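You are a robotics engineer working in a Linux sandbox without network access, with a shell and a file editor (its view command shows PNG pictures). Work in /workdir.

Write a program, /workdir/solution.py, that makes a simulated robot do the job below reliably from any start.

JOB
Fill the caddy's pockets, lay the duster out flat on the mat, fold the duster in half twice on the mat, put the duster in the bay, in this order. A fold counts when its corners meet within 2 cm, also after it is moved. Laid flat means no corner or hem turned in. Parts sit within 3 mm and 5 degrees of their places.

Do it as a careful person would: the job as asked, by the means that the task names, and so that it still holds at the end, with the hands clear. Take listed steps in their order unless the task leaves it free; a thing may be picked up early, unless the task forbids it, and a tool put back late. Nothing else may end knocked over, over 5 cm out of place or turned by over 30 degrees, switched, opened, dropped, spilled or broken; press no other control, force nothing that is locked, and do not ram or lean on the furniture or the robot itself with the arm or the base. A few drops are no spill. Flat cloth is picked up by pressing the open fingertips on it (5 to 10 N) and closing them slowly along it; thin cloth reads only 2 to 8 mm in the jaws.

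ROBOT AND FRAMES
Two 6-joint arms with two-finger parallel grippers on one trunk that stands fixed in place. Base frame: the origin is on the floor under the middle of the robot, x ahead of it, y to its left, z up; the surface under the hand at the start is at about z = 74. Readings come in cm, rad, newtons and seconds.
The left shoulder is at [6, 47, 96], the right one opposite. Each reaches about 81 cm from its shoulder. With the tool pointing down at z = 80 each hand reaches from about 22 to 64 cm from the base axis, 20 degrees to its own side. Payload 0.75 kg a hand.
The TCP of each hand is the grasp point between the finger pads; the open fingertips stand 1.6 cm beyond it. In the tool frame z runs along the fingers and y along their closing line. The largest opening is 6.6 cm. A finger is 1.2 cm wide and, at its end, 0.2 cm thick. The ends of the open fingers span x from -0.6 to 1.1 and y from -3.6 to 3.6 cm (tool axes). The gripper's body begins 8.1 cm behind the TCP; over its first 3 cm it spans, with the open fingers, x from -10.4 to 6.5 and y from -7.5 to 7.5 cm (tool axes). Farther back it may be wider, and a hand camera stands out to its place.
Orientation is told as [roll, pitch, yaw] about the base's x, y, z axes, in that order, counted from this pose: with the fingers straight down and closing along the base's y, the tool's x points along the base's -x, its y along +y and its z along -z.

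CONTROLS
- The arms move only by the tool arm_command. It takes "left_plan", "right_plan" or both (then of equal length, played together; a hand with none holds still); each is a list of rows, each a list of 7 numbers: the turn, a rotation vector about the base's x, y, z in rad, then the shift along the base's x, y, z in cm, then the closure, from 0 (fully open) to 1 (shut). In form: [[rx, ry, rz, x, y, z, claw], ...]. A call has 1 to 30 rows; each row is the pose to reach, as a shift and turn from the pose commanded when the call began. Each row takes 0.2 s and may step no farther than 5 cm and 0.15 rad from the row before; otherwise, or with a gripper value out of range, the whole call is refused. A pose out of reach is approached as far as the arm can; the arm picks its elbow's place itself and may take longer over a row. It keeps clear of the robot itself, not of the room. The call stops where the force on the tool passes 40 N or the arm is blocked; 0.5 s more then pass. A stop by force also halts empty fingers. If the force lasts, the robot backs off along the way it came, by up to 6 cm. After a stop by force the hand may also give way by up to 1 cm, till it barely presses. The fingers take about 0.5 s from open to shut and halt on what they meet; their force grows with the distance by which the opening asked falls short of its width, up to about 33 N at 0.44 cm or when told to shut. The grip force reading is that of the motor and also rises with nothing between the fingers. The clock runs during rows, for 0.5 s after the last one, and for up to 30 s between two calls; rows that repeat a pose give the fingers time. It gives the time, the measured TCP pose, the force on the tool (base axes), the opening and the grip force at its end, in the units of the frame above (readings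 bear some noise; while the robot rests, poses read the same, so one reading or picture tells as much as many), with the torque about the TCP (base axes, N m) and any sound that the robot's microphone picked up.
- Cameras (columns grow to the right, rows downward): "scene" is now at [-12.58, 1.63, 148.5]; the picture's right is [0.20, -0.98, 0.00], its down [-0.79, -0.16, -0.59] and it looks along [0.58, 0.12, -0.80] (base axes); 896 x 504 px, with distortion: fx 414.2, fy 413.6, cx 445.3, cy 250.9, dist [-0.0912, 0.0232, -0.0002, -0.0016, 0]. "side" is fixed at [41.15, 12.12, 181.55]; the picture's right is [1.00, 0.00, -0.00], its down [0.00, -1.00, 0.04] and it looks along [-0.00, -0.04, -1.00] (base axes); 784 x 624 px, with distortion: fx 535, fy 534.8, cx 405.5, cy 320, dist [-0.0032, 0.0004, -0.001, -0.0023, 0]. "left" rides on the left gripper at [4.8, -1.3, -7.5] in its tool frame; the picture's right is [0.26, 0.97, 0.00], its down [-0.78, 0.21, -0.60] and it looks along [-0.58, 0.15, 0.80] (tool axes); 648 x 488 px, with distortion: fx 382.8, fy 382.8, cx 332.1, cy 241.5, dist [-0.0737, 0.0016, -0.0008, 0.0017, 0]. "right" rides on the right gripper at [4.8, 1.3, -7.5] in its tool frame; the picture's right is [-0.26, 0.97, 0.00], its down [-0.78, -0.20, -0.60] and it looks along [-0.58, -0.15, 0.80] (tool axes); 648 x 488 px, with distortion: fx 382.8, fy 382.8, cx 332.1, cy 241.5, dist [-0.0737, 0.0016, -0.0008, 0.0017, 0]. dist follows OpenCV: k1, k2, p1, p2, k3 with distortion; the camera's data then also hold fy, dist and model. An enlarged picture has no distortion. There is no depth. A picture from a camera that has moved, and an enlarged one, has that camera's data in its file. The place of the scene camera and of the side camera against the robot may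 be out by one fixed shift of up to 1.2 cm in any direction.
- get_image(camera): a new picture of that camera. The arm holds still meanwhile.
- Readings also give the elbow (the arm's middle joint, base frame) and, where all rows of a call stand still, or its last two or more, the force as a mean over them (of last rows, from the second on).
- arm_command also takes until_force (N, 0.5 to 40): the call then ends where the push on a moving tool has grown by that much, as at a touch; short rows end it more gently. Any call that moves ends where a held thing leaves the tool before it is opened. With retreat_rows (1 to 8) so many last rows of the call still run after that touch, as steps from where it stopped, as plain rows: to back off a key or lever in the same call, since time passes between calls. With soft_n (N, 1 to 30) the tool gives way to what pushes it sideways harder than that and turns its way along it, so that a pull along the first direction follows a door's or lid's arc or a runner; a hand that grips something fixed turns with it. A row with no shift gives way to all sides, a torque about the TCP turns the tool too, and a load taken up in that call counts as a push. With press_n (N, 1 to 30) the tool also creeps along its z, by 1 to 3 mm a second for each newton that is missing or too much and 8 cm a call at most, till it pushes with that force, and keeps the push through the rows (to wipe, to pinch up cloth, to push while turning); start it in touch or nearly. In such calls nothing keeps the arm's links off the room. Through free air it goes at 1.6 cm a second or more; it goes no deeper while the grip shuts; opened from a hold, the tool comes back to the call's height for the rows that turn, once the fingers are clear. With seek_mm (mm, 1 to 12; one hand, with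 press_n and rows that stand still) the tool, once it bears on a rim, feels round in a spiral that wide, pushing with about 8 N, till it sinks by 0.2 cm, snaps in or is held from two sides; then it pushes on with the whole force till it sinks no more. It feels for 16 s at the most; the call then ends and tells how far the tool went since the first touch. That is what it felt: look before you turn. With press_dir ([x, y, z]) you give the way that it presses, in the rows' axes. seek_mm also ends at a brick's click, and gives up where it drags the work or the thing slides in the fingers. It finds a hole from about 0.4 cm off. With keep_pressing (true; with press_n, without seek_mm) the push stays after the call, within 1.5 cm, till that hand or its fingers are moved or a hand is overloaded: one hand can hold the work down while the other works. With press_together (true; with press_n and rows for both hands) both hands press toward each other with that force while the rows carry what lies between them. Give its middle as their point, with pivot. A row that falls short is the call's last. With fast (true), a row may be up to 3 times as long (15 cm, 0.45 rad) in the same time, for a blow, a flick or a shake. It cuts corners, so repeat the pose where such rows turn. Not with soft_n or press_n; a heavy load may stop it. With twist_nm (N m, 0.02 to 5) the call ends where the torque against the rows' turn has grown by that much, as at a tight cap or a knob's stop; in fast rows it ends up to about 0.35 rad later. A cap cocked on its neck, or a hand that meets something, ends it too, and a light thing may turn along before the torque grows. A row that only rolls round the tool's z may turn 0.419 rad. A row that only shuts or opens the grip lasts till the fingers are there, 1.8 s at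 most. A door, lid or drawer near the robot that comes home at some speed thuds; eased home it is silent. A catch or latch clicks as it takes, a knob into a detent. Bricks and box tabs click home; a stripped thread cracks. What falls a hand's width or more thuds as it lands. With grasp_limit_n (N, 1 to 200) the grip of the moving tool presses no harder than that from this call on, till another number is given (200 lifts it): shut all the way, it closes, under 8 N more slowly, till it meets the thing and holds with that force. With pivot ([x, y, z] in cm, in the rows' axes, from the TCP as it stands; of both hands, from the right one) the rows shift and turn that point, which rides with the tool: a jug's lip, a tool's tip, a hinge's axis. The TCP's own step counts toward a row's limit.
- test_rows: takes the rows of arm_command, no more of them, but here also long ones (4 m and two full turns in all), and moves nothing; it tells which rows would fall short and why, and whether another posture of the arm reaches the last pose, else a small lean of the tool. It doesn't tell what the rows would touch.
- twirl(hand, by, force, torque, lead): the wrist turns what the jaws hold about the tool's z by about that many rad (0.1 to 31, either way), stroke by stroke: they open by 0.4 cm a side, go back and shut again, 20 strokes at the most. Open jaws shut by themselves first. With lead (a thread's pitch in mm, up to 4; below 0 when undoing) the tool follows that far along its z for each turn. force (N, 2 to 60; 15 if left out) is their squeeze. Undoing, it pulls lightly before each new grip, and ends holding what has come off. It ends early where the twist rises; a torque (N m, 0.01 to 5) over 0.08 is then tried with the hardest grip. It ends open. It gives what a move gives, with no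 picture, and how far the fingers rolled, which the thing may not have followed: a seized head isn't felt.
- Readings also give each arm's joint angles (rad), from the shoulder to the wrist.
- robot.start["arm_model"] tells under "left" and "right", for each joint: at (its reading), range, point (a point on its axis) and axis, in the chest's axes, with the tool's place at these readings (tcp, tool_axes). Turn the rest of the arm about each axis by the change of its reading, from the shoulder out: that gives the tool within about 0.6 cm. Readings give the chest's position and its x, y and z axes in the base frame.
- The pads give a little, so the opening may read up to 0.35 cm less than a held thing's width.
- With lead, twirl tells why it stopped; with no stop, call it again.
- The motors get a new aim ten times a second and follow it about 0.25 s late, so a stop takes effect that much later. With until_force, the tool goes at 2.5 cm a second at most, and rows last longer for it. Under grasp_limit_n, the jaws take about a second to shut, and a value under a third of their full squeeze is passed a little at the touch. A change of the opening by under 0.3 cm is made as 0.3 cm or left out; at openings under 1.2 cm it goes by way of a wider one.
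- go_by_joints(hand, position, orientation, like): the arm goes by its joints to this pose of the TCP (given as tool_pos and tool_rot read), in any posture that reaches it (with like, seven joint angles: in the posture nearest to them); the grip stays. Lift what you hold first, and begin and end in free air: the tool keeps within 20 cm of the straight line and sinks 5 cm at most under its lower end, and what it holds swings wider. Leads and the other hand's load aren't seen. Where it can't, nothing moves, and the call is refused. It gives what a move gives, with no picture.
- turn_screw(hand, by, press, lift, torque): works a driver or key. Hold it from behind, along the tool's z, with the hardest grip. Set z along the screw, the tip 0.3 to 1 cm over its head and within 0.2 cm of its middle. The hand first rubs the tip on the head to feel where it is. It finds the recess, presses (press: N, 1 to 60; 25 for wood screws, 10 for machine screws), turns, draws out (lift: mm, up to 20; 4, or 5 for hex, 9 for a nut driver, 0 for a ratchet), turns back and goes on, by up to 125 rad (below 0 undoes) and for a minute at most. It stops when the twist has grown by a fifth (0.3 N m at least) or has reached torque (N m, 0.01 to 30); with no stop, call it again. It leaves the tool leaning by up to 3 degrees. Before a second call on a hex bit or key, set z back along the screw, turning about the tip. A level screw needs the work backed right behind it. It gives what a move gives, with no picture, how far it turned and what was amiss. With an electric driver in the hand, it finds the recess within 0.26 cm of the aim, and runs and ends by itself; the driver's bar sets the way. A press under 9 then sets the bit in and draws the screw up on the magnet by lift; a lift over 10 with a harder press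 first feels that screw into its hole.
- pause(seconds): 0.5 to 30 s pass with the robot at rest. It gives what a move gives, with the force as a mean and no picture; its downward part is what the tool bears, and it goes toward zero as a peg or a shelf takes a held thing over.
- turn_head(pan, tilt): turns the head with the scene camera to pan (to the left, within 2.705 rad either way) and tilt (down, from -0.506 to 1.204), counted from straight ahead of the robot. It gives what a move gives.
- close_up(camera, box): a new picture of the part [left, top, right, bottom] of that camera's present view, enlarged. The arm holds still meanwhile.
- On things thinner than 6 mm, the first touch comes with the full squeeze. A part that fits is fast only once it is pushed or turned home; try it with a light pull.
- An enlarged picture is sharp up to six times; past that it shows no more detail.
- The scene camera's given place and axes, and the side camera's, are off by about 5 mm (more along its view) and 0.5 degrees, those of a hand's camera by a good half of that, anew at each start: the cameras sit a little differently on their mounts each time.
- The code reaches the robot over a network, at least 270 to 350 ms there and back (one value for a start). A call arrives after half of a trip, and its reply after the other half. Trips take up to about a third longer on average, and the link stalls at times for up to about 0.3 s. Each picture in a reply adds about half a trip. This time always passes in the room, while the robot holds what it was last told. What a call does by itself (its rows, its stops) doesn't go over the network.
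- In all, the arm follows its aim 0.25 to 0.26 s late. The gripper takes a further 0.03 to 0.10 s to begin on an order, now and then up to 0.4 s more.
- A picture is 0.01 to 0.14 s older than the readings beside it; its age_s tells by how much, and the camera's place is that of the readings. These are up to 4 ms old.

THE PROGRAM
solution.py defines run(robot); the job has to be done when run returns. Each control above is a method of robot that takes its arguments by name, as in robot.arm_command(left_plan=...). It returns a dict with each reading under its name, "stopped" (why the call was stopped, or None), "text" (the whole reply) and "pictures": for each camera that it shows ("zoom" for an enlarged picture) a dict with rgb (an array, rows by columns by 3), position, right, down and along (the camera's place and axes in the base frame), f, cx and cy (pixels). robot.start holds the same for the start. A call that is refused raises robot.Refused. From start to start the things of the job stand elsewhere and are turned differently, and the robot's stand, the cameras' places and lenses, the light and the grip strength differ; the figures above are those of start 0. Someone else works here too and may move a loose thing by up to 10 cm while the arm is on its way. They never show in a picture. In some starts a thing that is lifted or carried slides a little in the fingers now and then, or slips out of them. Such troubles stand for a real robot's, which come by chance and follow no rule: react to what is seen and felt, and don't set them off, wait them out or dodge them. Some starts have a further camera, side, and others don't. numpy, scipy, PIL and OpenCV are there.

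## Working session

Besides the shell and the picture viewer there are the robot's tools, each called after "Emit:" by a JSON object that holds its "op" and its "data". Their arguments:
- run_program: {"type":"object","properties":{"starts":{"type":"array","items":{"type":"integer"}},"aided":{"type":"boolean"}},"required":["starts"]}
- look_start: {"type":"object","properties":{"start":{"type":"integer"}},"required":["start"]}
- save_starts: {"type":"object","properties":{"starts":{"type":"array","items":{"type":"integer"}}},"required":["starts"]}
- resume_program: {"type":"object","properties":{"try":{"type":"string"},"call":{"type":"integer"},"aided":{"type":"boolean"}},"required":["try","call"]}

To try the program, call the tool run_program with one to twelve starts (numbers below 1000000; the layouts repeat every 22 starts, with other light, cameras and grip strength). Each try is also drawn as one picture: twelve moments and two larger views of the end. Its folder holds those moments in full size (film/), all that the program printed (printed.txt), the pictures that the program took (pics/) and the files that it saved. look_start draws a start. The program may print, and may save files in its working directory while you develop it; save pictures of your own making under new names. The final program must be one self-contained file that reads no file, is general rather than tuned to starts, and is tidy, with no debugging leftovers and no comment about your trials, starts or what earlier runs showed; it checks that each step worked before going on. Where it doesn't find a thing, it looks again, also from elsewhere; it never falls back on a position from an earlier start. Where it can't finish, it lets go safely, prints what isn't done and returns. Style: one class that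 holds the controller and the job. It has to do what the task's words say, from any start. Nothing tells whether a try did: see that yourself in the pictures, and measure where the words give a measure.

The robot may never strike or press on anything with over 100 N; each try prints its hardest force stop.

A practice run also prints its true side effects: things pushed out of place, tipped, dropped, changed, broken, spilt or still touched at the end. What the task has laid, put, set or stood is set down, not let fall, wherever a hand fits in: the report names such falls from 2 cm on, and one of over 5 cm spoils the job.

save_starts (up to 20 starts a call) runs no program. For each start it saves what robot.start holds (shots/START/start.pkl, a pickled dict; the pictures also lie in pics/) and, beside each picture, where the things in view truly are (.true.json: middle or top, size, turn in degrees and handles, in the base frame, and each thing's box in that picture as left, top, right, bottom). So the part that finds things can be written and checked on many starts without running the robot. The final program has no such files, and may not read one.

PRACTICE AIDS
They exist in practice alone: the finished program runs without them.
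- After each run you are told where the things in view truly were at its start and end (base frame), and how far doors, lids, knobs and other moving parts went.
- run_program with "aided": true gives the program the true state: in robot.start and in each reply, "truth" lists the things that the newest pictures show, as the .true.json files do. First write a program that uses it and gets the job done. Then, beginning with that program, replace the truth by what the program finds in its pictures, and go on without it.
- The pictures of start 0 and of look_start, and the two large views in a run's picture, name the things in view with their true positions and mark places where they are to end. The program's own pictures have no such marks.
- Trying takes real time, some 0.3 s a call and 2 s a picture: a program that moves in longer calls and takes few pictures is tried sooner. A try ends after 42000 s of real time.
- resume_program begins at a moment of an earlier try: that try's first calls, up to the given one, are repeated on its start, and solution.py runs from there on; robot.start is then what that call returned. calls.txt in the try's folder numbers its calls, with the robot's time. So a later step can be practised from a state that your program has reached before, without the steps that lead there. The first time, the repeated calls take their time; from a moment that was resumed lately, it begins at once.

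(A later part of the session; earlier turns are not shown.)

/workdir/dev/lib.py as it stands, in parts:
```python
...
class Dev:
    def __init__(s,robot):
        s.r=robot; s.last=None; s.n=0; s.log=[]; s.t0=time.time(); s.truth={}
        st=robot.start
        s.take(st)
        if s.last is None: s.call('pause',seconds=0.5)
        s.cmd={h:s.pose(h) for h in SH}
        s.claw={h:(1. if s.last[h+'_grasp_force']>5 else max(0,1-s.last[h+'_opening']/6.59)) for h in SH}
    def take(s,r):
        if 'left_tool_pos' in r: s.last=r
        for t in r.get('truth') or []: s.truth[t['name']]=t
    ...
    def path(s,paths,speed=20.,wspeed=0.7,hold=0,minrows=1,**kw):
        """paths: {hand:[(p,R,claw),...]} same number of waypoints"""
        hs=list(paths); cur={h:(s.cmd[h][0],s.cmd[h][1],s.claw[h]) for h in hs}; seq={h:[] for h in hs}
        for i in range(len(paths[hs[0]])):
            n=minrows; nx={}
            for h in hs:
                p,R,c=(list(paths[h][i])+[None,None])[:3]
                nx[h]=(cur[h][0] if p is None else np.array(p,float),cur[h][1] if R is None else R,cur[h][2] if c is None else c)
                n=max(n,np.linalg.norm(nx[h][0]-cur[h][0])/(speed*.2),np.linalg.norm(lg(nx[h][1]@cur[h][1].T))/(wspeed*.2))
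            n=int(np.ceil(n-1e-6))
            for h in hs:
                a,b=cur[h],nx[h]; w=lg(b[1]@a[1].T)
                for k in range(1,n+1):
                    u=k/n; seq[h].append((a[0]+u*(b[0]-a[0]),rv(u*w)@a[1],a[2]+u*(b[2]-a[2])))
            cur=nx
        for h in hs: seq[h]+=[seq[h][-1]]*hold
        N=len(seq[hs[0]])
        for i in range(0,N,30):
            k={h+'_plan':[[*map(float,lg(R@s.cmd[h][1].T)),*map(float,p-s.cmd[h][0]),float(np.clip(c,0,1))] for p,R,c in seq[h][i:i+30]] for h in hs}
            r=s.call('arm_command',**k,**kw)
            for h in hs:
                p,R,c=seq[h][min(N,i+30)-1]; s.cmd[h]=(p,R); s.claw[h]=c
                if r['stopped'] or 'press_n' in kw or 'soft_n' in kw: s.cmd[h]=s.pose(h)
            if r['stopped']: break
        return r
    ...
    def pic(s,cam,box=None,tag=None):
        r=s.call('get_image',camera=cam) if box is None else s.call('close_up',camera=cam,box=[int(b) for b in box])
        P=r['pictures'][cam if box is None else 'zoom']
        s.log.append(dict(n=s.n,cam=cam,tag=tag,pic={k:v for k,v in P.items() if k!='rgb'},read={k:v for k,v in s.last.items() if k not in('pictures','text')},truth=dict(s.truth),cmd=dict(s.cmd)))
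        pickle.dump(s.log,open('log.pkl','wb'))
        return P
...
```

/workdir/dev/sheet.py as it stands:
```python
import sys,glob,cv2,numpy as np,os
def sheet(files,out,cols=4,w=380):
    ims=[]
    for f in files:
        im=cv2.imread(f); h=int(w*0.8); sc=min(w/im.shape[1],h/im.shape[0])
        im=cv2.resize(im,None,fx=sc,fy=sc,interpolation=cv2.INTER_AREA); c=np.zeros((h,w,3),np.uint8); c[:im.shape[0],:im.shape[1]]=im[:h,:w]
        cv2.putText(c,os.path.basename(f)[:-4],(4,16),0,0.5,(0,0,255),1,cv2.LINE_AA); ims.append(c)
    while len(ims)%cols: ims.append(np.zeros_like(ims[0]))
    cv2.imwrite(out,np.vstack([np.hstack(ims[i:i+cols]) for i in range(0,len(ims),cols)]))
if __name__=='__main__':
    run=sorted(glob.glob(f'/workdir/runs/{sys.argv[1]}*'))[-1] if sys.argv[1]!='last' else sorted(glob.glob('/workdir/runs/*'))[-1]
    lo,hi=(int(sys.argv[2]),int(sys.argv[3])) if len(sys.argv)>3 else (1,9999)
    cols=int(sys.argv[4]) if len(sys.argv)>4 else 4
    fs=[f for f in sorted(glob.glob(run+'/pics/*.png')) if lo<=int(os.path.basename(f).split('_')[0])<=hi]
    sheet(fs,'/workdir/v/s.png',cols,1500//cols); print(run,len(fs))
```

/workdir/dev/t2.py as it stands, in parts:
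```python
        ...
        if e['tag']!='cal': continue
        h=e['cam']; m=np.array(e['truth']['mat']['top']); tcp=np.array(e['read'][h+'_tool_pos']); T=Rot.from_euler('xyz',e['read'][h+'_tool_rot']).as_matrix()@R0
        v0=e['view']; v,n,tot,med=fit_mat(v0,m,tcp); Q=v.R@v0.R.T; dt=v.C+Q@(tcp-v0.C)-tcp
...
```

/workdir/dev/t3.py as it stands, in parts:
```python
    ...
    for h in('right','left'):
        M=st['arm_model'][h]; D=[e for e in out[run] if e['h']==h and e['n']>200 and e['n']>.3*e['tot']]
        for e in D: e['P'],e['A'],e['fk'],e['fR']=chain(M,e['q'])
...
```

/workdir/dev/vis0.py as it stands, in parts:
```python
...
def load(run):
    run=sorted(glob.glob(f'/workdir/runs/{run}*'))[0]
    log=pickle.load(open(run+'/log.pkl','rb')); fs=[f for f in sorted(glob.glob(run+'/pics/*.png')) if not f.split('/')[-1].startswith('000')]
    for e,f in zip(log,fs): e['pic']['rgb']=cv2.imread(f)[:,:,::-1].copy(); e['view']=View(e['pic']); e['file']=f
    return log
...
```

```bash
mkdir -p /workdir/src; cd /workdir/src; cat > a_geom.py <<'E'
"""Fill the service caddy, then lay the duster flat, fold it twice and stow it in the bay.

Lengths are in cm and angles in rad. All places are told in a table frame: the base frame as the
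scene camera sees it once that camera has been levelled on the cutting mat. Each arm is calibrated
into the same frame from its hand camera's pictures of the mat.
"""
from types import SimpleNamespace as Bag

import cv2
import numpy as np
from scipy import ndimage
from scipy.optimize import least_squares
from scipy.spatial.transform import Rotation

LEFT, RIGHT = "left", "right"
SIDE = {LEFT: 1.0, RIGHT: -1.0}
UP = np.array([0.0, 0.0, 1.0])
TABLE = 74.0
DOWNWARD = np.diag([-1.0, 1.0, -1.0])
FULL_GAP = 6.59
TIP = 1.6
ROW_TIME = 0.2
MAT_HALF, MAT_CELL = 18.5, 37.0 / 8.5


# ---------------------------------------------------------------- geometry

def turn(vector):
    return cv2.Rodrigues(np.asarray(vector, float))[0]


def turn_of(matrix):
    return Rotation.from_matrix(matrix).as_rotvec()


def about_y(angle):
    c, s = np.cos(angle), np.sin(angle)
    return np.array([[c, 0, s], [0, 1, 0], [-s, 0, c]])


def about_z(angle):
    c, s = np.cos(angle), np.sin(angle)
    return np.array([[c, -s, 0], [s, c, 0], [0, 0, 1]])


def wrap(angle, period=2 * np.pi):
    return (angle + period / 2) % period - period / 2


def norm(vectors):
    return np.linalg.norm(vectors, axis=-1)


def unit(vectors):
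    vectors = np.asarray(vectors, float)
    return vectors / np.maximum(norm(vectors), 1e-9)[..., None]


def heading(vector):
    return float(np.arctan2(vector[1], vector[0]))


def toward(angle):
    return np.array([np.cos(angle), np.sin(angle)])


def across(vectors):
    """The plane vectors turned a quarter to the left."""
    vectors = np.asarray(vectors, float)
    return np.stack([-vectors[..., 1], vectors[..., 0]], -1)


def at_height(points, height):
    """The plane points raised to this height over the table."""
    points = np.asarray(points, float)[..., :2]
    return np.concatenate([points, np.broadcast_to(TABLE + height, points.shape[:-1])[..., None]], -1)


def tool_axes(yaw, lean=0.0):
    """A tool that faces yaw, closes level and across it, and leans its fingers forward."""
    return about_z(yaw) @ about_y(np.pi - lean)


# ---------------------------------------------------------------- kinematics

def arm_shape(model, chest, side):
    """Link lengths of an arm, with room for the errors that the calibration finds."""
    point, tcp = np.array(model["point"]), np.array(model["tcp"])
    upper = point[3] - point[1]
    slope = np.arctan2(upper[:2] @ toward(-side * model["at"][0]), upper[2])
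    return Bag(side=side, shoulder=point[1] + chest, upper=norm(upper), crank=slope - model["at"][1],
               fore=norm(point[5] - point[3]), hand=norm(tcp - point[5]),
               limits=np.delete(np.array(model["range"]), 2, 0), errors=np.zeros(15))


def forward(arm, q):
    swing, elbow = about_z(-arm.side * q[0]), q[1] + q[2]
    axes = swing @ about_y(elbow) @ about_z(-arm.side * q[3]) @ about_y(q[4]) @ about_z(-arm.side * q[5])
    wrist = (arm.upper * about_y(q[1] + arm.crank) + arm.fore * about_y(elbow))[:, 2]
    return arm.shoulder + swing @ wrist + arm.hand * axes[:, 2], axes


def inverse(arm, place, axes):
    """Joint angles with the elbow up and the wrist bent down; a stretched arm if out of reach."""
    wrist = place - arm.hand * axes[:, 2] - arm.shoulder
    span = min(norm(wrist), arm.upper + arm.fore - 1e-3)
    slope = np.arctan2(norm(wrist[:2]), wrist[2])
    up = np.arccos(np.clip((arm.upper ** 2 + span ** 2 - arm.fore ** 2) / (2 * arm.upper * span), -1, 1))
    down = np.arccos(np.clip((arm.fore ** 2 + span ** 2 - arm.upper ** 2) / (2 * arm.fore * span), -1, 1))
    rest = (about_z(heading(wrist)) @ about_y(slope + down)).T @ axes
    return np.array([-arm.side * heading(wrist), slope - up - arm.crank, up + down + arm.crank,
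                     -arm.side * np.arctan2(rest[1, 2], rest[0, 2]), np.arccos(np.clip(rest[2, 2], -1, 1)),
                     -arm.side * np.arctan2(rest[2, 1], -rest[2, 0])])


def true_pose(arm, place, axes, errors=None):
    """Where the tool really is when the motors read this pose."""
    errors = arm.errors if errors is None else errors
    place, axes = forward(arm, inverse(arm, place, axes) + errors[:6])
    return place + errors[6:9], axes


def motor_pose(arm, place, axes):
    """What the motors must read for the tool to be really at this pose."""
    return forward(arm, inverse(arm, place - arm.errors[6:9], axes) - arm.errors[:6])


def reaches(arm, place, axes, spare=1.2):
    """Whether the arm takes this pose clear of its limits and of a straight wrist."""
    place = np.asarray(place, float)
    if norm(place - arm.hand * axes[:, 2] - arm.shoulder) > arm.upper + arm.fore - spare:
        return False
    q = inverse(arm, place, axes)
    inside = np.all(q > arm.limits[:, 0] + 0.15) and np.all(q < arm.limits[:, 1] - 0.15)
    return bool(inside and q[4] > 0.25 and abs(q[3]) < 1.9)


# ---------------------------------------------------------------- cameras

def view_of(picture):
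    u, _, vt = np.linalg.svd(np.stack([picture["right"], picture["down"], picture["along"]], 1))
    return Bag(rgb=picture["rgb"], axes=u @ vt, place=np.array(picture["position"], float),
               focal=np.array([picture["f"], picture.get("fy", picture["f"])], float),
               centre=np.array([picture["cx"], picture["cy"]], float),
               dist=np.array(picture.get("dist", np.zeros(5)), float), maps={})


def posed(view, place, axes):
    return Bag(**{**vars(view), "place": place, "axes": axes})


def nudged(view, change, pivot):
    """The view turned by change[:3] about the pivot, then shifted by change[3:]."""
    rotation = turn(change[:3])
    return posed(view, pivot + rotation @ (view.place - pivot) + change[3:], rotation @ view.axes)


def project(view, points):
    local = (np.asarray(points, float) - view.place) @ view.axes
    x, y = np.moveaxis(local[..., :2] / np.maximum(local[..., 2:], 1e-3), -1, 0)
    k1, k2, p1, p2, k3 = view.dist
    r2 = np.minimum(x * x + y * y, 2.5)
    gain = 1 + r2 * (k1 + r2 * (k2 + r2 * k3))
    bent = [x * gain + 2 * p1 * x * y + p2 * (r2 + 2 * x * x), y * gain + p1 * (r2 + 2 * y * y) + 2 * p2 * x * y]
    return np.stack(bent, -1) * view.focal + view.centre


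def rays(view, pixels):
    plain = (np.asarray(pixels, float) - view.centre) / view.focal
    if view.dist.any() and plain.size:
        plain = cv2.undistortPoints(plain.reshape(-1, 1, 2), np.eye(3), view.dist).reshape(plain.shape)
    return np.concatenate([plain, np.ones(plain.shape[:-1] + (1,))], -1) @ view.axes.T


def on_level(view, pixels, height=0.0):
    """Where the pixels' rays meet the level plane at this height over the table."""
    ray = rays(view, pixels)
    return view.place + ray * ((TABLE + height - view.place[2]) / np.minimum(ray[..., 2], -0.02))[..., None]


def in_picture(view, pixels, margin=3):
    size = np.array(view.rgb.shape[1::-1])
    return np.all((pixels > margin) & (pixels < size - 1 - margin), -1)


def sample(image, pixels, outside=np.nan):
    flat = np.asarray(pixels, np.float32).reshape(-1, 2)
    grid = np.concatenate([flat, np.zeros((1000 - len(flat) % 1000, 2), np.float32)]).reshape(-1, 1000, 2)
    values = cv2.remap(image.astype(np.float32, copy=False), grid, None, cv2.INTER_LINEAR,
                       borderMode=cv2.BORDER_CONSTANT, borderValue=(outside,) * 4)
    return values.reshape((-1,) + image.shape[2:])[:len(flat)].reshape(np.shape(pixels)[:-1] + image.shape[2:])


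def colours(view):
    """Smoothed colour, hue (degrees), saturation and value of a view, and its plainest masks."""
    if not view.maps:
        smooth = cv2.GaussianBlur(view.rgb.astype(np.float32), (0, 0), 0.8)
        hue, sat, val = cv2.split(cv2.cvtColor(smooth, cv2.COLOR_RGB2HSV))
        view.maps.update(smooth=smooth, hue=hue, sat=sat, val=val,
                         green=(hue > 115) & (hue < 180) & (sat > 0.3) & (val > 35),
                         pale=(sat < 0.2) & (val > 95))
    return Bag(**view.maps)


def peak_offsets(score, steps, least):
    """For each row of scores, the place of its peak between the steps, and whether it is one."""
    score = np.nan_to_num(score)
    best = score.argmax(1)
    good = (score.max(1) > least) & (best > 0) & (best < len(steps) - 1)
    best = np.clip(best, 1, len(steps) - 2)
    before, top, after = (score[np.arange(len(best)), best + k] for k in (-1, 0, 1))
    shift = 0.5 * (before - after) / np.minimum(before - 2 * top + after, -1e-6)
    return steps[best] + np.clip(shift, -1, 1) * (steps[1] - steps[0]), good


def profiles(view, image, points, tangents, steps):
    """Cuts through the image across model edges: their pixels, normals (to the left) and values."""
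    pixels = project(view, points)
    along = unit(project(view, points + 0.05 * tangents) - pixels)
    normals = -across(along)
    cuts = pixels[:, None] + steps[None, :, None] * normals[:, None]
    return pixels, normals, np.mean([sample(image, cuts + k * along[:, None]) for k in (-1.5, 0, 1.5)], 0)


def misfit(view, match):
    return np.sum((project(view, match.points) - match.pixels) * match.normals, -1)


# ---------------------------------------------------------------- the mat

def mat_lines(mat):
    """Points on the mat's grid lines and on its rim, their tangents, and which lie on the grid."""
    run = np.arange(-17.0, 17.1, 0.85)
    free = run[np.abs(wrap(run, MAT_CELL)) > 0.4]
    lines = [(k * MAT_CELL, free, side) for k in range(-4, 5) for side in (0, 1)]
    lines += [(MAT_HALF, run, side) for side in range(4)]
    points, tangents, grid = [], [], []
    for offset, stops, side in lines:
        out = toward(mat.yaw + side * np.pi / 2)
        points.append(at_height(mat.centre + offset * out - stops[:, None] * across(out), 0.0))
        tangents.append(np.tile(np.r_[-across(out), 0], (len(stops), 1)))
        grid.append(np.full(len(stops), offset < MAT_HALF))
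    return np.vstack(points), np.vstack(tangents), np.concatenate(grid)


def match_mat(view, mat, reach):
    points, tangents, grid = mat_lines(mat)
    seen = in_picture(view, project(view, points)) & ((points - view.place) @ view.axes[:, 2] > 3)
    maps, steps = colours(view), np.arange(-reach - 3, reach + 3.1, 0.5)
    pixels, normals, cut = profiles(view, np.dstack([maps.smooth[..., 0], maps.green]),
                                    points[seen], tangents[seen], steps)
    red, green = cut[..., 0], cut[..., 1]
    inner, middle, outer = red[:, :-12], red[:, 6:-6], red[:, 12:]
    line = (middle - (inner + outer) / 2) * (middle > np.maximum(inner, outer)) * (green[:, 12:] > 0.9)
    rim = (red[:, 8:-4] - red[:, 4:-8]) / 4 * (green[:, 12:] < 0.1)
    offsets, good = peak_offsets(np.where(grid[seen, None], line, rim) * (green[:, :-12] > 0.9), steps[6:-6], 3.5)
    return Bag(points=points[seen][good], normals=normals[good],
               pixels=(pixels + offsets[:, None] * normals)[good])


def mat_votes(view, stride):
    """Sparse pixels that show mat (+1) or bare table (-1)."""
    maps = colours(view)
    green = cv2.morphologyEx(maps.green.astype(np.uint8), cv2.MORPH_OPEN, np.ones((5, 5), np.uint8))
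    votes = (green * 1.0 - maps.pale)[::stride, ::stride]
    rows, columns = np.nonzero(votes)
    return np.stack([columns, rows], -1) * float(stride), votes[rows, columns]


def mat_overlap(spots, votes, centre, yaw, softness):
    local = (spots[:, :2] - centre) @ about_z(yaw)[:2, :2]
    wrong = np.minimum((MAT_HALF - np.abs(local).max(1)) * votes, 0)
    return np.sqrt(np.log1p((wrong / softness) ** 2))


def find_mat(view):
    """The mat's centre and yaw as this view shows them, or None."""
    pixels, votes = mat_votes(view, 3)
    spots = on_level(view, pixels)
    near = norm(spots[:, :2]) < 110
    if np.sum(votes[near] > 0) < 150:
        return None
    guess = np.r_[np.median(spots[near & (votes > 0), :2], 0), 0.0]
    near &= norm(spots[:, :2] - guess[:2]) < 36
    fits = []
    for guess[2] in (-0.5, 0.0, 0.5):
        fit = least_squares(lambda a: mat_overlap(spots[near], votes[near], a[:2], a[2], 2.0), guess)
        fits.append(least_squares(lambda a: mat_overlap(spots[near], votes[near], a[:2], a[2], 0.4), fit.x))
    best = min(fits, key=lambda fit: fit.cost).x
    return Bag(centre=best[:2], yaw=wrap(best[2], np.pi / 2))


def align_to_mat(view, mat, pivot, rough):
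    """The view moved till it agrees with the mat, with the edge matches that bear it out, or None."""
    if rough:
        pixels, votes = mat_votes(view, 8)
        change = np.zeros(6)
        for softness in (1.0, 0.3):
            change = least_squares(lambda a: np.r_[
                mat_overlap(on_level(nudged(view, a, pivot), pixels), votes, mat.centre, mat.yaw, softness),
                a[:3] / 0.03, a[3:] / 0.2], change, max_nfev=25).x
        view = nudged(view, change, pivot)
    for reach in (13, 6, 3):
        match = match_mat(view, mat, reach)
        if len(match.points) < 80:
            return None
        fit = least_squares(lambda a: np.r_[misfit(nudged(view, a, pivot), match), 3 * a[:3], 0.1 * a[3:]],
                            np.zeros(6), loss="cauchy", f_scale=reach / 6)
        view = nudged(view, fit.x, pivot)
    good = np.abs(misfit(view, match)) < 0.7
    if good.mean() < 0.7 or good.sum() < 80:
        return None
    return view, Bag(**{key: value[good] for key, value in vars(match).items()})


def hand_view(arm, shot, errors=None):
    """A hand camera's picture with the place that the camera really had."""
    errors = arm.errors if errors is None else errors
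    place, axes = true_pose(arm, *shot.reading, errors)
    mount = shot.reading[1].T @ (shot.view.place - shot.reading[0]) + errors[9:12]
    return posed(shot.view, place + axes @ mount, axes @ turn(errors[12:]) @ shot.reading[1].T @ shot.view.axes)
E
cat > d_ctrl.py <<'E'


# ---------------------------------------------------------------- the job

class CaddyJob:
    """The controller of the two arms and the cameras, and the job that they do."""

    def __init__(self, robot):
        self.robot = robot
        self.state = robot.start
        chest = np.array(self.state["chest position"], float)
        self.arms = {hand: arm_shape(self.state["arm_model"][hand], chest, SIDE[hand]) for hand in SIDE}
        self.aim = {hand: self.reading(hand) for hand in SIDE}
        self.gap = {hand: self.state[hand + "_opening"] for hand in SIDE}
        self.frame = {name: view_of(picture) for name, picture in self.state["pictures"].items()}
        self.scene_fix = (np.eye(3), np.zeros(3))
        self.shots = {hand: [] for hand in SIDE}
        self.mat = None

    # ------------------------------------------------------------ moving

    def call(self, control, **arguments):
        reply = getattr(self.robot, control)(**arguments)
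        if "left_tool_pos" in reply:
            self.state = reply
        return reply

    def note(self, text):
        print(text)

    def reading(self, hand):
        return (np.array(self.state[hand + "_tool_pos"], float),
                Rotation.from_euler("xyz", self.state[hand + "_tool_rot"]).as_matrix() @ DOWNWARD)

    def pose(self, hand):
        """Where the tool really is."""
        return true_pose(self.arms[hand], *self.reading(hand))

    def goal(self, hand):
        """Where the tool is told to be; it trails this by friction and load."""
        return true_pose(self.arms[hand], *self.aim[hand])

    def opening(self, hand):
        return self.state[hand + "_opening"]

    def travel(self, paths, speed=18.0, rows=1, rest=0, **options):
        """Lead hands through waypoints (place, axes, gap); None keeps a value. True unless stopped."""
        steps = {hand: [(*self.goal(hand), self.gap[hand])] for hand in paths}
        for points in zip(*paths.values()):
            legs = {}
            for hand, point in zip(paths, points):
                start = steps[hand][-1]
                end = [old if new is None else new for old, new in zip(start, (*point, None, None))]
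                legs[hand] = start, np.asarray(end[0]) - start[0], turn_of(end[1] @ start[1].T), end[2] - start[2]
            count = max(max(norm(shift) / (speed * ROW_TIME), norm(angle) / 0.125, rows)
                        for _, shift, angle, _ in legs.values())
            count = int(np.ceil(count - 1e-6))
            for hand, (start, shift, angle, widen) in legs.items():
                steps[hand] += [(start[0] + part * shift, turn(part * angle) @ start[1], start[2] + part * widen)
                                for part in np.arange(1, count + 1) / count]
        steps = {hand: [(*motor_pose(self.arms[hand], place, axes), gap) for place, axes, gap in run[1:]]
                 for hand, run in steps.items()}
        steps = {hand: run + run[-1:] * rest for hand, run in steps.items()}
        total = len(next(iter(steps.values())))
        return all(self.play({hand: run[first:first + 30] for hand, run in steps.items()}, options)
                   for first in range(0, total, 30))

    def play(self, steps, options):
        plans = {hand + "_plan": [[*map(float, turn_of(axes @ self.aim[hand][1].T)),
                                   *map(float, place - self.aim[hand][0]), float(np.clip(1 - gap / FULL_GAP, 0, 1))]
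                                  for place, axes, gap in run] for hand, run in steps.items()}
        stopped = self.call("arm_command", **plans, **options)["stopped"]
        for hand, run in steps.items():
            drifted = stopped or "press_n" in options or "soft_n" in options
            self.aim[hand] = self.reading(hand) if drifted else run[-1][:2]
            self.gap[hand] = run[-1][2]
        return not stopped

    def move(self, hand, place=None, axes=None, gap=None, **options):
        return self.travel({hand: [(place, axes, gap)]}, **options)

    def shift(self, hand, offset, **options):
        return self.move(hand, self.goal(hand)[0] + offset, **options)

    def settle(self, hand, place, axes, within=0.1, tries=4):
        """Make up for friction and sag till the tool is at the pose."""
        for _ in range(tries):
            now, goal = self.pose(hand), self.goal(hand)
            if norm(place - now[0]) < within and norm(turn_of(axes @ now[1].T)) < within / 6:
                return
            self.move(hand, goal[0] + place - now[0], axes @ now[1].T @ goal[1], rest=1)

    def leaning(self, hand, place, yaw=None, least=0.0, spare=1.2):
        """The most upright tool with this yaw (or facing outward) that reaches the place, or None."""
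        arm = self.arms[hand]
        yaw = heading(place - arm.shoulder) if yaw is None else yaw
        for lean in np.arange(least, 1.45, 0.03):
            if reaches(arm, place, tool_axes(yaw, lean), spare):
                return tool_axes(yaw, lean)
        return None

    def park(self, *hands):
        """Take hands up and out of the scene camera's view of the table."""
        paths = {}
        for hand in hands:
            place, axes = self.goal(hand)
            home = self.arms[hand].shoulder + [24.0, 6.0 * SIDE[hand], 6.0]
            above = np.r_[place[:2], max(place[2], TABLE + 15)]
            paths[hand] = [(above, axes), (home, tool_axes(0.0), FULL_GAP)]
        self.travel(paths, speed=22)

    # ------------------------------------------------------------ looking

    def grab(self, camera, box=None):
        if box is None:
            self.frame[camera] = view_of(self.call("get_image", camera=camera)["pictures"][camera])
            return self.frame[camera]
        return view_of(self.call("close_up", camera=camera, box=box)["pictures"]["zoom"])

    def levelled(self, view):
        rotation, shift = self.scene_fix
        return posed(view, view.place + shift, rotation @ view.axes)

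    def scene(self, points=None):
        """A picture of the scene camera: all of its view, or enlarged round these points."""
        if points is None:
            return self.levelled(self.grab("scene"))
        whole = self.levelled(self.frame["scene"])
        pixels = project(whole, points).reshape(-1, 2)
        size = np.array(whole.rgb.shape[1::-1])
        low = np.clip(pixels.min(0), 0, size - 40)
        high = np.clip(pixels.max(0), low + 39, size)
        return self.levelled(self.grab("scene", [int(value) for value in np.r_[low, high]]))

    def shoot(self, hand):
        return Bag(view=self.grab(hand), reading=self.reading(hand))

    def glance(self, hand):
        return hand_view(self.arms[hand], self.shoot(hand))

    # ------------------------------------------------------------ calibrating

    def find_table(self):
        """Face the mat and level the scene camera on it."""
        for pan, tilt in ((-0.1, 0.9), (0.4, 0.8), (-0.6, 0.8), (0.0, 0.6)):
            self.call("turn_head", pan=pan, tilt=tilt)
            self.call("pause", seconds=0.5)
            self.mat = find_mat(self.scene())
            if self.mat is None:
                continue
            view = self.scene(at_height(self.mat.centre + 22 * np.array([[1, 1], [1, -1], [-1, 1], [-1, -1]]), 0.0))
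            found = align_to_mat(view, self.mat, at_height(self.mat.centre, 0.0), True)
            if found:
                self.scene_fix = (found[0].axes @ view.axes.T, found[0].place - view.place)
                return True
        return False

    def mat_viewpoints(self, hand, count):
        """Poses, as unlike one another as can be, from which the hand's camera sees the mat."""
        arm, rng, poses = self.arms[hand], np.random.default_rng(0), []
        for _ in range(4000):
            place = at_height(self.mat.centre + rng.uniform([-22, -40], [12, 40]), rng.uniform(17, 27))
            axes = tool_axes(heading(place - arm.shoulder) + rng.uniform(-1.3, 1.3), rng.uniform(-0.3, 0.7))
            sight = axes @ [-0.45, 0, 0.89]
            spot = place[:2] - sight[:2] * (place[2] - TABLE + 3) / sight[2]
            if (np.abs(spot - self.mat.centre).max() < 14 and place[0] > 27 and place[1] * SIDE[hand] > -14
                    and reaches(arm, place, axes, 1.5)):
                poses.append((place, axes))
        angles = np.array([inverse(arm, *pose) for pose in poses]) * [2, 1, 1, 1, 1, 0.6]
        chosen = [int(norm(angles - np.median(angles, 0)).argmin())]
        while len(chosen) < count:
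            chosen.append(int(norm(angles[:, None] - angles[chosen]).min(1).argmax()))
        order = chosen[:1]
        while len(order) < count:
            order.append(min(set(chosen) - set(order), key=lambda k: norm(angles[k] - angles[order[-1]])))
        return [poses[k] for k in order]

    def refit_arm(self, hand):
        """Find the joint offsets, base shift and camera mount that explain all pictures of the mat."""
        arm, shots = self.arms[hand], self.shots[hand]
        doubt = np.repeat([0.04, 0.04, 0.9, 0.3, 0.006], 3)

        def residuals(errors):
            parts = [errors / doubt]
            for shot in shots:
                view = hand_view(arm, shot, errors)
                parts += [turn_of(view.axes @ shot.true.axes.T) / 0.0015, (view.place - shot.true.place) / 0.06]
            return np.concatenate(parts)

        fit = least_squares(residuals, arm.errors, loss="soft_l1", f_scale=2.0, x_scale=doubt)
        arm.errors = fit.x
        return float(np.median(np.abs(fit.fun[15:])))

    def calibrate(self, hand):
        arm = self.arms[hand]
        for place, axes in self.mat_viewpoints(hand, 9):
            self.move(hand, place, axes, FULL_GAP, speed=22, rest=3)
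            shot = self.shoot(hand)
            found = align_to_mat(hand_view(arm, shot), self.mat, self.pose(hand)[0], len(self.shots[hand]) < 3)
            if found:
                shot.true = found[0]
                self.shots[hand].append(shot)
                spread = self.refit_arm(hand)
        return len(self.shots[hand]) >= 5 and spread < 1.5
E
cat > ../dev/build.py <<'E'
import glob
src=''.join(open(f).read() for f in sorted(glob.glob('/workdir/src/[a-z]_*.py')))
open('/workdir/dev/job.py','w').write(src)
E
cat > ../dev/dbg.py <<'E'
import sys,time,pickle,os
from job import *
np.set_printoptions(precision=2, suppress=True, linewidth=200)
cv2.setNumThreads(1)
class Dbg(CaddyJob):
    def __init__(s,robot):
        s.out=open('log.txt','w'); s.n=0; s.t0=time.time(); s.truth={}; s.log=[]; s.tag=None
        st=robot.start
        if 'arm_model' not in st:
            s.robot=robot; return
        s.keep(st); super().__init__(robot)
    def keep(s,r):
        for t in r.get('truth') or []: s.truth[t['name']]=t
    def call(s,c,**k):
        r=super().call(c,**k); s.n+=1; s.keep(r)
        if r.get('stopped') and 'until_force' not in k: s.note('   STOPPED '+str(r['stopped']))
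        if c in('get_image','close_up'):
            P=next(iter(r['pictures'].values()))
            s.log.append(dict(n=s.n,cam=k['camera'],tag=s.tag,pic={a:b for a,b in P.items() if a!='rgb'},read={a:b for a,b in s.state.items() if a not in('pictures','text','truth')},truth=dict(s.truth),fix=s.scene_fix,arms={h:Bag(**vars(a)) for h,a in s.arms.items()},mat=s.mat,gap=dict(s.gap)))
            pickle.dump(s.log,open('log.pkl','wb'))
        return r
    def note(s,*a): print(f"[{s.n}|p{len(s.log)}|t{s.state['t']:.0f}|r{time.time()-s.t0:.0f}]",*a,file=s.out,flush=True)
    def show(s,tag,*hs):
        s.note(tag,*(f"{h[0]}: p={s.pose(h)[0]} e={s.pose(h)[0]-s.goal(h)[0]} F={s.state[h+'_wrist_force']} o={s.opening(h)} g={s.state[h+'_grasp_force']}" for h in hs))
    def side(s,pts):
        w=s.frame['side']; px=project(w,pts).reshape(-1,2); size=np.array(w.rgb.shape[1::-1])
        lo=np.clip(px.min(0),0,size-40); hi=np.clip(px.max(0),lo+39,size)
        return s.grab('side',[int(v) for v in np.r_[lo,hi]])
    def save(s,name=None):
        d={k:v for k,v in vars(s).items() if k not in('robot','out','log','shots')}
        pickle.dump(d,open(name or f'state{s.n}.pkl','wb')); s.note('saved state')
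    def restore(s,name):
        st=s.robot.start; vars(s).update(pickle.load(open(name,'rb'))); s.t0=time.time(); s.shots={h:[] for h in SIDE}
    def off(s):
        "table frame minus true frame, at the mat"
        return np.r_[s.mat.centre-np.array(s.truth['mat']['top'][:2]),0]
    def to_table(s,P):
        P=np.array(P,float); m=np.array(s.truth['mat']['top']); return (P-m)@about_z(s.mat.yaw).T+at_height(s.mat.centre,0.)
    def dus(s,tag=''):
        d=s.truth['duster']; s.note('duster',tag,d['own_corners'],'open',d['lies_open'],'top',d['top_z']); return s.to_table(d['own_corners'])
def box(c,r,h=0.):
    return at_height(np.array(c)[:2]+r*np.array([[1,1],[1,-1],[-1,1],[-1,-1.]]),h)
def loadlog(run):
    import glob
    run=sorted(glob.glob(f'/workdir/runs/{run}' if 'start' in run else f'/workdir/runs/{run}*'))[0]
    log=pickle.load(open(run+'/log.pkl','rb')); fs=[f for f in sorted(glob.glob(run+'/pics/*.png'),key=lambda f:int(os.path.basename(f).split('_')[0])) if not os.path.basename(f).startswith('000')]
    for e,f in zip(log,fs): e['file']=f
    return log
def getview(e):
    v=view_of({**e['pic'],'rgb':cv2.imread(e['file'])[:,:,::-1].copy()}); h=e['cam']
    if h=='scene': return posed(v,v.place+e['fix'][1],e['fix'][0]@v.axes)
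    if h=='side': return v
    return hand_view(e['arms'][h],Bag(view=v,reading=getread(e,h)))
def getread(e,h): return np.array(e['read'][h+'_tool_pos']),Rotation.from_euler('xyz',e['read'][h+'_tool_rot']).as_matrix()@DOWNWARD
def getpose(e,h): return true_pose(e['arms'][h],*getread(e,h))
def totable(e,P):
    m=np.array(e['truth']['mat']['top']); return (np.array(P,float)-m)@about_z(e['mat'].yaw).T+at_height(e['mat'].centre,0.)
E
cd ../dev; python3 build.py; cat > t4.py <<'E'
from dbg import *
import json
for s in range(26):
    d=pickle.load(open(f'../shots/{s}/start.pkl','rb')); v=view_of(d['pictures']['scene']); t=time.time(); m=find_mat(v)
    T={t['name']:t for t in json.load(open(f'../shots/{s}/pics/000_scene.true.json'))['things']}
    e=[]
    for h in SIDE:
        a=arm_shape(d['arm_model'][h],np.array(d['chest position']),SIDE[h]); p=np.array(d[h+'_tool_pos']); R=Rotation.from_euler('xyz',d[h+'_tool_rot']).as_matrix()@DOWNWARD
        q=inverse(a,p,R); e.append(np.abs(q-np.delete(d[h+'_joint angles'],2)).max()); e.append(norm(forward(a,q)[0]-p))
    print(s,m.centre-T['mat']['top'][:2],'%.2f'%np.degrees(m.yaw),'%.2fs'%(time.time()-t),np.array(e)*100)
print(a)
E
python3 t4.py | tail -12
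```

```text
20 [0.17 0.28] -0.49 0.09s [0.32 0.   0.17 0.  ]
21 [ 0.79 -0.3 ] -0.46 0.10s [0.08 0.   0.15 0.  ]
22 [ 0.59 -0.61] -0.18 0.07s [0.15 0.   0.13 0.  ]
23 [1.16 0.64] 0.46 0.13s [0.28 0.   0.1  0.  ]
24 [1.25 0.62] 0.74 0.09s [0.18 0.   0.25 0.  ]
25 [ 0.84 -0.17] 0.16 0.09s [0.13 0.   0.21 0.  ]
namespace(side=-1.0, shoulder=array([  5.99, -47.  ,  95.99]), upper=np.float64(30.584458471583243), crank=np.float64(0.19578560744082465), fore=np.float64(30.001814945099568), hand=np.float64(19.97846090168109), limits=array([[-3.05,  3.05],
       [-1.82,  1.22],
       [ 0.03,  3.11],
       [-3.05,  3.05],
       [-1.83,  2.2 ],
       [-3.05,  3.05]]), errors=array([0., 0., 0., 0., 0., 0., 0., 0., 0., 0., 0., 0., 0., 0., 0.]))
```

```bash
cd /workdir; cat > solution.py <<'E'
import sys; sys.path.insert(0,'/workdir/dev')
from dbg import *
def run(robot):
    j=Dbg(robot)
    j.park(LEFT,RIGHT)
    j.note('table',j.find_table(),j.mat,np.degrees(turn_of(j.scene_fix[0])),j.scene_fix[1])
    for h in (RIGHT,LEFT):
        j.tag='cal'; ok=j.calibrate(h); a=j.arms[h].errors
        j.note(h,ok,len(j.shots[h]),'%.2f'%j.refit_arm(h),np.degrees(a[:6]),a[6:12],np.degrees(a[12:]))
        for g in(6.59,3.5,0.0):
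            j.tag='fing'; p=at_height(j.mat.centre+[-10,0],12.) if abs(j.mat.centre[1])<8 else at_height([35,4.],12.)
            j.move(h,p,j.leaning(h,p),g,rest=3); j.glance(h)
        j.park(h)
    j.save()
    j.tag='caddy'; c=np.array(j.truth['bay']['top'])[:2]-[6.8,0]
    j.scene(box(c,18)); j.side(box(c,18)); j.scene(box(c-[10,0],11)); j.side(box(c-[10,0],11)); j.side(box(j.mat.centre,20))
    for n,t in list(j.truth.items()):
        if t.get('size',[9])[0]<5:
            j.tag=n; j.scene(np.vstack([box(t['centre'],4),box(t['centre'],4,t['size'][2])]))
    h=RIGHT if j.mat.centre[1]<3 else LEFT
    p=at_height(j.mat.centre+[2,-2*SIDE[h]],22.); yaw=heading(p-j.arms[h].shoulder)
    j.move(h,p,tool_axes(yaw,0.6)); 
    for roll,g in((0,6.59),(0,0),(np.pi/2,0),(np.pi/2,6.59)):
        j.tag='grip'; j.move(h,p,tool_axes(yaw,1.2)@about_z(roll),g,rest=3); c=p-8*j.pose(h)[1][:,2]
        j.side(np.vstack([box(c,14,20.),box(c,14,30.)])); j.scene(np.vstack([box(c,12,16.),box(c,12,34.)]))
    j.move(h,p,tool_axes(yaw,0.6)); j.park(h)
E
```

```text
(no output)
```

Emit:
{"op": "run_program", "data": {"starts": [0,10,16,18], "aided": true}}

```text
start 0: the program crashed; ended at 102 s after 69 calls; force stops 0; side effects: none; picture: runs/007_start0/film.png
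truly, at the start (base frame, cm): lens cleaner bottle middle [36.2, -11.3, 78.8], turned 108.0 degrees; pocket line tester middle [55.9, -7.0, 77.4], turned 114.0 degrees; pocket torch middle [64.8, -9.5, 77.8], turned 106.0 degrees; fuse case middle [49.5, -1.9, 75.8], turned -173.0 degrees; spare lock relay middle [32.9, -1.9, 75.9], turned -49.0 degrees; spare push switch middle [61.8, -1.7, 75.8], turned -48.0 degrees; small screw pot middle [48.3, -7.9, 76.0], turned -175.0 degrees; duster middle [52.2, 37.5, 75.8], its own corners [[54.3, 45.8, 74.1], [52.8, 37.3, 74.1], [42.3, 27.7, 74.1], [60.6, 35.2, 74.1]], 27% lying open; mat top [49.6, 19.0, 74.0], turned -90.0 degrees; bay top [55.6, -27.5, 74.4], turned -90.0 degrees; service caddy middle [48.8, -27.5, 75.2], turned -90.0 degrees
truly, at the end (base frame, cm): lens cleaner bottle middle [36.2, -11.3, 78.8], turned 108.0 degrees; pocket line tester middle [55.9, -7.0, 77.4], turned 114.0 degrees; pocket torch middle [64.8, -9.5, 77.8], turned 106.0 degrees; fuse case middle [49.5, -1.9, 75.8], turned -173.0 degrees; spare lock relay middle [32.9, -1.9, 75.9], turned -49.0 degrees; spare push switch middle [61.8, -1.7, 75.8], turned -48.0 degrees; small screw pot middle [48.3, -7.9, 76.0], turned -175.0 degrees; duster middle [52.2, 37.5, 75.8], its own corners [[54.3, 45.8, 74.1], [52.8, 37.3, 74.1], [42.3, 27.7, 74.1], [60.6, 35.2, 74.1]], 27% lying open; mat top [49.6, 19.0, 74.0], turned -90.0 degrees; bay top [55.6, -27.5, 74.4], turned -90.0 degrees; leaflet middle [84.0, 1.3, 87.3], turned -85.0 degrees; service caddy middle [48.8, -27.5, 75.2], turned -90.0 degrees
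Traceback (most recent call last):
  File "solution.py", line 24, in run
    j.tag='grip'; j.move(h,p,tool_axes(yaw,1.2)@about_z(roll),g,rest=3); c=p-8*j.pose(h)[1][:,2]
                  ~~~~~~^^^^^^^^^^^^^^^^^^^^^^^^^^^^^^^^^^^^^^^^^^^^^^^
  File "/workdir/dev/job.py", line 401, in move
    return self.travel({hand: [(place, axes, gap)]}, **options)
           ~~~~~~~~~~~^^^^^^^^^^^^^^^^^^^^^^^^^^^^^^^^^^^^^^^^^
  File "/workdir/dev/job.py", line 386, in travel
    return all(self.play({hand: run[first:first + 30] for hand, run in steps.items()}, options)
  File "/workdir/dev/job.py", line 386, in <genexpr>
    return all(self.play({hand: run[first:first + 30] for hand, run in steps.items()}, options)
               ~~~~~~~~~^^^^^^^^^^^^^^^^^^^^^^^^^^^^^^^^^^^^^^^^^^^^^^^^^^^^^^^^^^^^^^^^^^^^^^^
  File "/workdir/dev/job.py", line 393, in play
    stopped = self.call("arm_command", **plans, **options)["stopped"]
              ~~~~~~~~~^^^^^^^^^^^^^^^^^^^^^^^^^^^^^^^^^^^
  File "/workdir/dev/dbg.py", line 15, in call
    r=super().call(c,**k); s.n+=1; s.keep(r)
  File "/workdir/dev/job.py", line 344, in call
    reply = getattr(self.robot, control)(**arguments)
Refused: row 4 steps farther than a row can; nothing moved

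start 10: the program crashed; ended at 113 s after 69 calls; force stops 0; side effects: none; picture: runs/007_start10/film.png
truly, at the start (base frame, cm): lens cleaner bottle middle [61.5, -38.7, 78.8], turned 29.0 degrees; pocket line tester middle [45.7, -34.6, 77.4], turned -109.0 degrees; pocket torch middle [37.1, -32.2, 77.8], turned -14.0 degrees; fuse case middle [31.1, -37.2, 75.8], turned 63.0 degrees; spare lock relay middle [45.7, -40.9, 75.9], turned -56.0 degrees; spare push switch middle [55.4, -42.5, 75.8], turned -163.0 degrees; small screw pot middle [39.2, -42.2, 76.0], turned -98.0 degrees; duster middle [38.5, 9.7, 75.9], its own corners [[43.8, 17.6, 74.1], [40.8, 9.6, 74.1], [26.8, 6.2, 74.1], [40.3, 2.4, 75.1]], 24% lying open; mat top [44.6, -11.0, 74.0], turned -90.0 degrees; bay top [50.6, -57.5, 74.4], turned -90.0 degrees; service caddy middle [43.8, -57.5, 75.2], turned -90.0 degrees
truly, at the end (base frame, cm): lens cleaner bottle middle [61.5, -38.7, 78.8], turned 29.0 degrees; pocket line tester middle [45.7, -34.6, 77.4], turned -109.0 degrees; pocket torch middle [37.1, -32.2, 77.8], turned -14.0 degrees; fuse case middle [31.1, -37.2, 75.8], turned 63.0 degrees; spare lock relay middle [45.7, -40.9, 75.9], turned -56.0 degrees; spare push switch middle [55.4, -42.5, 75.8], turned -163.0 degrees; small screw pot middle [39.2, -42.2, 76.0], turned -98.0 degrees; duster middle [38.5, 9.7, 75.9], its own corners [[43.8, 17.6, 74.1], [40.8, 9.6, 74.1], [26.8, 6.2, 74.1], [40.3, 2.4, 75.1]], 24% lying open; mat top [44.6, -11.0, 74.0], turned -90.0 degrees; bay top [50.6, -57.5, 74.4], turned -90.0 degrees; leaflet middle [76.2, -32.4, 87.3], turned -88.0 degrees
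Traceback (most recent call last):
  File "solution.py", line 24, in run
    j.tag='grip'; j.move(h,p,tool_axes(yaw,1.2)@about_z(roll),g,rest=3); c=p-8*j.pose(h)[1][:,2]
                  ~~~~~~^^^^^^^^^^^^^^^^^^^^^^^^^^^^^^^^^^^^^^^^^^^^^^^
  File "/workdir/dev/job.py", line 401, in move
    return self.travel({hand: [(place, axes, gap)]}, **options)
           ~~~~~~~~~~~^^^^^^^^^^^^^^^^^^^^^^^^^^^^^^^^^^^^^^^^^
  File "/workdir/dev/job.py", line 386, in travel
    return all(self.play({hand: run[first:first + 30] for hand, run in steps.items()}, options)
  File "/workdir/dev/job.py", line 386, in <genexpr>
    return all(self.play({hand: run[first:first + 30] for hand, run in steps.items()}, options)
               ~~~~~~~~~^^^^^^^^^^^^^^^^^^^^^^^^^^^^^^^^^^^^^^^^^^^^^^^^^^^^^^^^^^^^^^^^^^^^^^^
  File "/workdir/dev/job.py", line 393, in play
    stopped = self.call("arm_command", **plans, **options)["stopped"]
              ~~~~~~~~~^^^^^^^^^^^^^^^^^^^^^^^^^^^^^^^^^^^
  File "/workdir/dev/dbg.py", line 15, in call
    r=super().call(c,**k); s.n+=1; s.keep(r)
  File "/workdir/dev/job.py", line 344, in call
    reply = getattr(self.robot, control)(**arguments)
Refused: row 4 steps farther than a row can; nothing moved

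start 16: the program crashed; ended at 109 s after 69 calls; force stops 0; side effects: none; picture: runs/007_start16/film.png
truly, at the start (base frame, cm): lens cleaner bottle middle [29.9, -28.0, 78.8], turned -121.0 degrees; pocket line tester middle [24.9, -36.0, 77.4], turned 55.0 degrees; pocket torch middle [54.7, -33.1, 77.8], turned -50.0 degrees; fuse case middle [22.1, -28.8, 75.8], turned 62.0 degrees; spare lock relay middle [42.2, -36.0, 75.9], turned -58.0 degrees; spare push switch middle [48.0, -27.8, 75.8], turned 69.0 degrees; small screw pot middle [41.6, -26.9, 76.1], turned -113.0 degrees; duster middle [43.1, 17.9, 75.9], its own corners [[47.3, 25.4, 74.1], [42.8, 18.2, 74.1], [32.7, 9.8, 74.1], [48.9, 13.4, 74.1]], 24% lying open; mat top [39.6, -6.0, 74.0], turned -90.0 degrees; bay top [45.6, -52.5, 74.4], turned -90.0 degrees; service caddy middle [38.8, -52.5, 75.2], turned -90.0 degrees
truly, at the end (base frame, cm): lens cleaner bottle middle [29.9, -28.0, 78.8], turned -121.0 degrees; pocket line tester middle [24.9, -36.0, 77.4], turned 55.0 degrees; pocket torch middle [54.7, -33.1, 77.8], turned -50.0 degrees; fuse case middle [22.1, -28.8, 75.8], turned 62.0 degrees; spare lock relay middle [42.2, -36.0, 75.9], turned -58.0 degrees; spare push switch middle [48.0, -27.8, 75.8], turned 69.0 degrees; small screw pot middle [41.6, -26.9, 76.1], turned -113.0 degrees; duster middle [43.1, 17.9, 75.9], its own corners [[47.3, 25.4, 74.1], [42.8, 18.2, 74.1], [32.7, 9.8, 74.1], [48.9, 13.4, 74.1]], 24% lying open; mat top [39.6, -6.0, 74.0], turned -90.0 degrees; bay top [45.6, -52.5, 74.4], turned -90.0 degrees; leaflet middle [74.8, -25.9, 87.3], turned -88.0 degrees
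Traceback (most recent call last):
  File "solution.py", line 24, in run
    j.tag='grip'; j.move(h,p,tool_axes(yaw,1.2)@about_z(roll),g,rest=3); c=p-8*j.pose(h)[1][:,2]
                  ~~~~~~^^^^^^^^^^^^^^^^^^^^^^^^^^^^^^^^^^^^^^^^^^^^^^^
  File "/workdir/dev/job.py", line 401, in move
    return self.travel({hand: [(place, axes, gap)]}, **options)
           ~~~~~~~~~~~^^^^^^^^^^^^^^^^^^^^^^^^^^^^^^^^^^^^^^^^^
  File "/workdir/dev/job.py", line 386, in travel
    return all(self.play({hand: run[first:first + 30] for hand, run in steps.items()}, options)
  File "/workdir/dev/job.py", line 386, in <genexpr>
    return all(self.play({hand: run[first:first + 30] for hand, run in steps.items()}, options)
               ~~~~~~~~~^^^^^^^^^^^^^^^^^^^^^^^^^^^^^^^^^^^^^^^^^^^^^^^^^^^^^^^^^^^^^^^^^^^^^^^
  File "/workdir/dev/job.py", line 393, in play
    stopped = self.call("arm_command", **plans, **options)["stopped"]
              ~~~~~~~~~^^^^^^^^^^^^^^^^^^^^^^^^^^^^^^^^^^^
  File "/workdir/dev/dbg.py", line 15, in call
    r=super().call(c,**k); s.n+=1; s.keep(r)
  File "/workdir/dev/job.py", line 344, in call
    reply = getattr(self.robot, control)(**arguments)
Refused: row 4 steps farther than a row can; nothing moved

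start 18: the program ran to its end; ended at 127 s after 82 calls; force stops 0; side effects: none; picture: runs/007_start18/film.png
truly, at the start (base frame, cm): lens cleaner bottle middle [61.0, -20.9, 78.8], turned -49.0 degrees; pocket line tester middle [51.3, -20.0, 77.4], turned -80.0 degrees; pocket torch middle [30.4, -11.0, 77.8], turned -106.0 degrees; fuse case middle [46.3, -13.1, 75.8], turned -71.0 degrees; spare lock relay middle [36.4, -11.1, 75.9], turned -87.0 degrees; spare push switch middle [37.4, -21.9, 75.8], turned 151.0 degrees; small screw pot middle [30.6, -22.2, 76.0], turned -12.0 degrees; duster middle [47.1, 26.7, 75.6], its own corners [[49.7, 35.2, 74.1], [50.2, 25.8, 74.1], [38.2, 17.1, 74.1], [52.0, 23.3, 74.1]], 24% lying open; mat top [44.6, 9.0, 74.0], turned -90.0 degrees; bay top [50.6, -37.5, 74.4], turned -90.0 degrees; service caddy middle [43.8, -37.5, 75.2], turned -90.0 degrees
truly, at the end (base frame, cm): lens cleaner bottle middle [61.0, -20.9, 78.8], turned -49.0 degrees; pocket line tester middle [51.3, -20.0, 77.4], turned -80.0 degrees; pocket torch middle [30.4, -11.0, 77.8], turned -106.0 degrees; fuse case middle [46.3, -13.1, 75.8], turned -71.0 degrees; spare lock relay middle [36.4, -11.1, 75.9], turned -87.0 degrees; spare push switch middle [37.4, -21.9, 75.8], turned 151.0 degrees; small screw pot middle [30.6, -22.2, 76.0], turned -12.0 degrees; duster middle [47.1, 26.7, 75.6], its own corners [[49.7, 35.2, 74.1], [50.2, 25.8, 74.1], [38.2, 17.1, 74.1], [52.0, 23.3, 74.1]], 24% lying open; mat top [44.6, 9.0, 74.0], turned -90.0 degrees; bay top [50.6, -37.5, 74.4], turned -90.0 degrees; service caddy middle [43.8, -37.5, 75.2], turned -90.0 degrees
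```

```bash
cd /workdir; cat runs/007*/log.txt | cut -c1-220;  ls runs/007_start16/pics/*.png | wc -l; python3 dev/sheet.py 007_start16 50 200 5
```

```text
[5|p2|t6|r16] table True namespace(centre=array([50.99, 18.1 ]), yaw=np.float64(-0.013687017023998105)) [-0.31  0.12 -0.38] [ 0.53  0.69 -0.18]
[23|p11|t35|r87] right True 9 0.20 [-0.58  0.05 -0.08 -0.75  0.62  2.19] [ 0.59 -0.19 -0.02 -0.09 -0.09  0.2 ] [-0.03 -0.09  0.05]
[48|p23|t78|r187] left True 9 0.40 [ 0.26 -0.18 -0.08  1.65 -0.93 -5.57] [ 1.43 -0.15 -0.09 -0.33 -0.03  0.11] [ 0.13 -0.09  0.1 ]
[55|p26|t92|r217] saved state
[5|p2|t6|r17] table True namespace(centre=array([ 43.7 , -11.26]), yaw=np.float64(0.0005257833239777909)) [-0.31 -0.27  0.32] [-0.05 -0.11 -0.67]
[23|p11|t42|r99] right True 9 0.40 [-0.65 -0.05  0.08  1.78 -3.57 -3.2 ] [-2.05 -0.35  0.03  0.02 -0.23 -0.52] [ 0.01 -0.33 -0.04]
[48|p23|t88|r202] left True 9 0.51 [-0.35  0.36 -0.09  1.07  2.53 -0.33] [-0.28 -0.11  0.16  0.19 -0.21 -0.35] [-0.26 -0.23  0.03]
[55|p26|t101|r229] saved state
[5|p2|t6|r17] table True namespace(centre=array([40.13, -5.8 ]), yaw=np.float64(0.019097532264558126)) [-0.01  0.05  1.03] [ 0.03 -1.01  0.08]
[23|p11|t41|r97] right True 9 0.23 [ 0.82  0.19 -0.25  0.9  -1.37 -2.09] [ 0.7  -0.64 -0.07  0.09  0.02  0.02] [ 0.45 -0.   -0.04]
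[48|p23|t85|r200] left True 9 0.98 [-0.09  0.81 -0.31 -4.02  0.23  2.67] [-0.77 -0.79  0.2   0.3   0.11  0.01] [-0.38 -0.21 -0.08]
[55|p26|t98|r229] saved state
[5|p2|t6|r15] table True namespace(centre=array([44.49,  9.4 ]), yaw=np.float64(-0.0033626519795419973)) [ 0.11 -0.21 -0.53] [ 0.3   0.3  -1.02]
[23|p11|t39|r92] right True 9 0.30 [ 0.81 -0.12  0.3  -3.37 -0.35  1.64] [-0.21  0.74 -0.05 -0.2  -0.31  0.34] [0.08 0.1  0.06]
[48|p23|t84|r195] left True 9 0.22 [ 0.13  0.06 -0.02  0.13 -0.21  1.19] [-0.12  0.52  0.06 -0.11 -0.17  0.06] [ 0.09 -0.2  -0.  ]
[55|p26|t96|r221] saved state
42
/workdir/runs/007_start16 20
```

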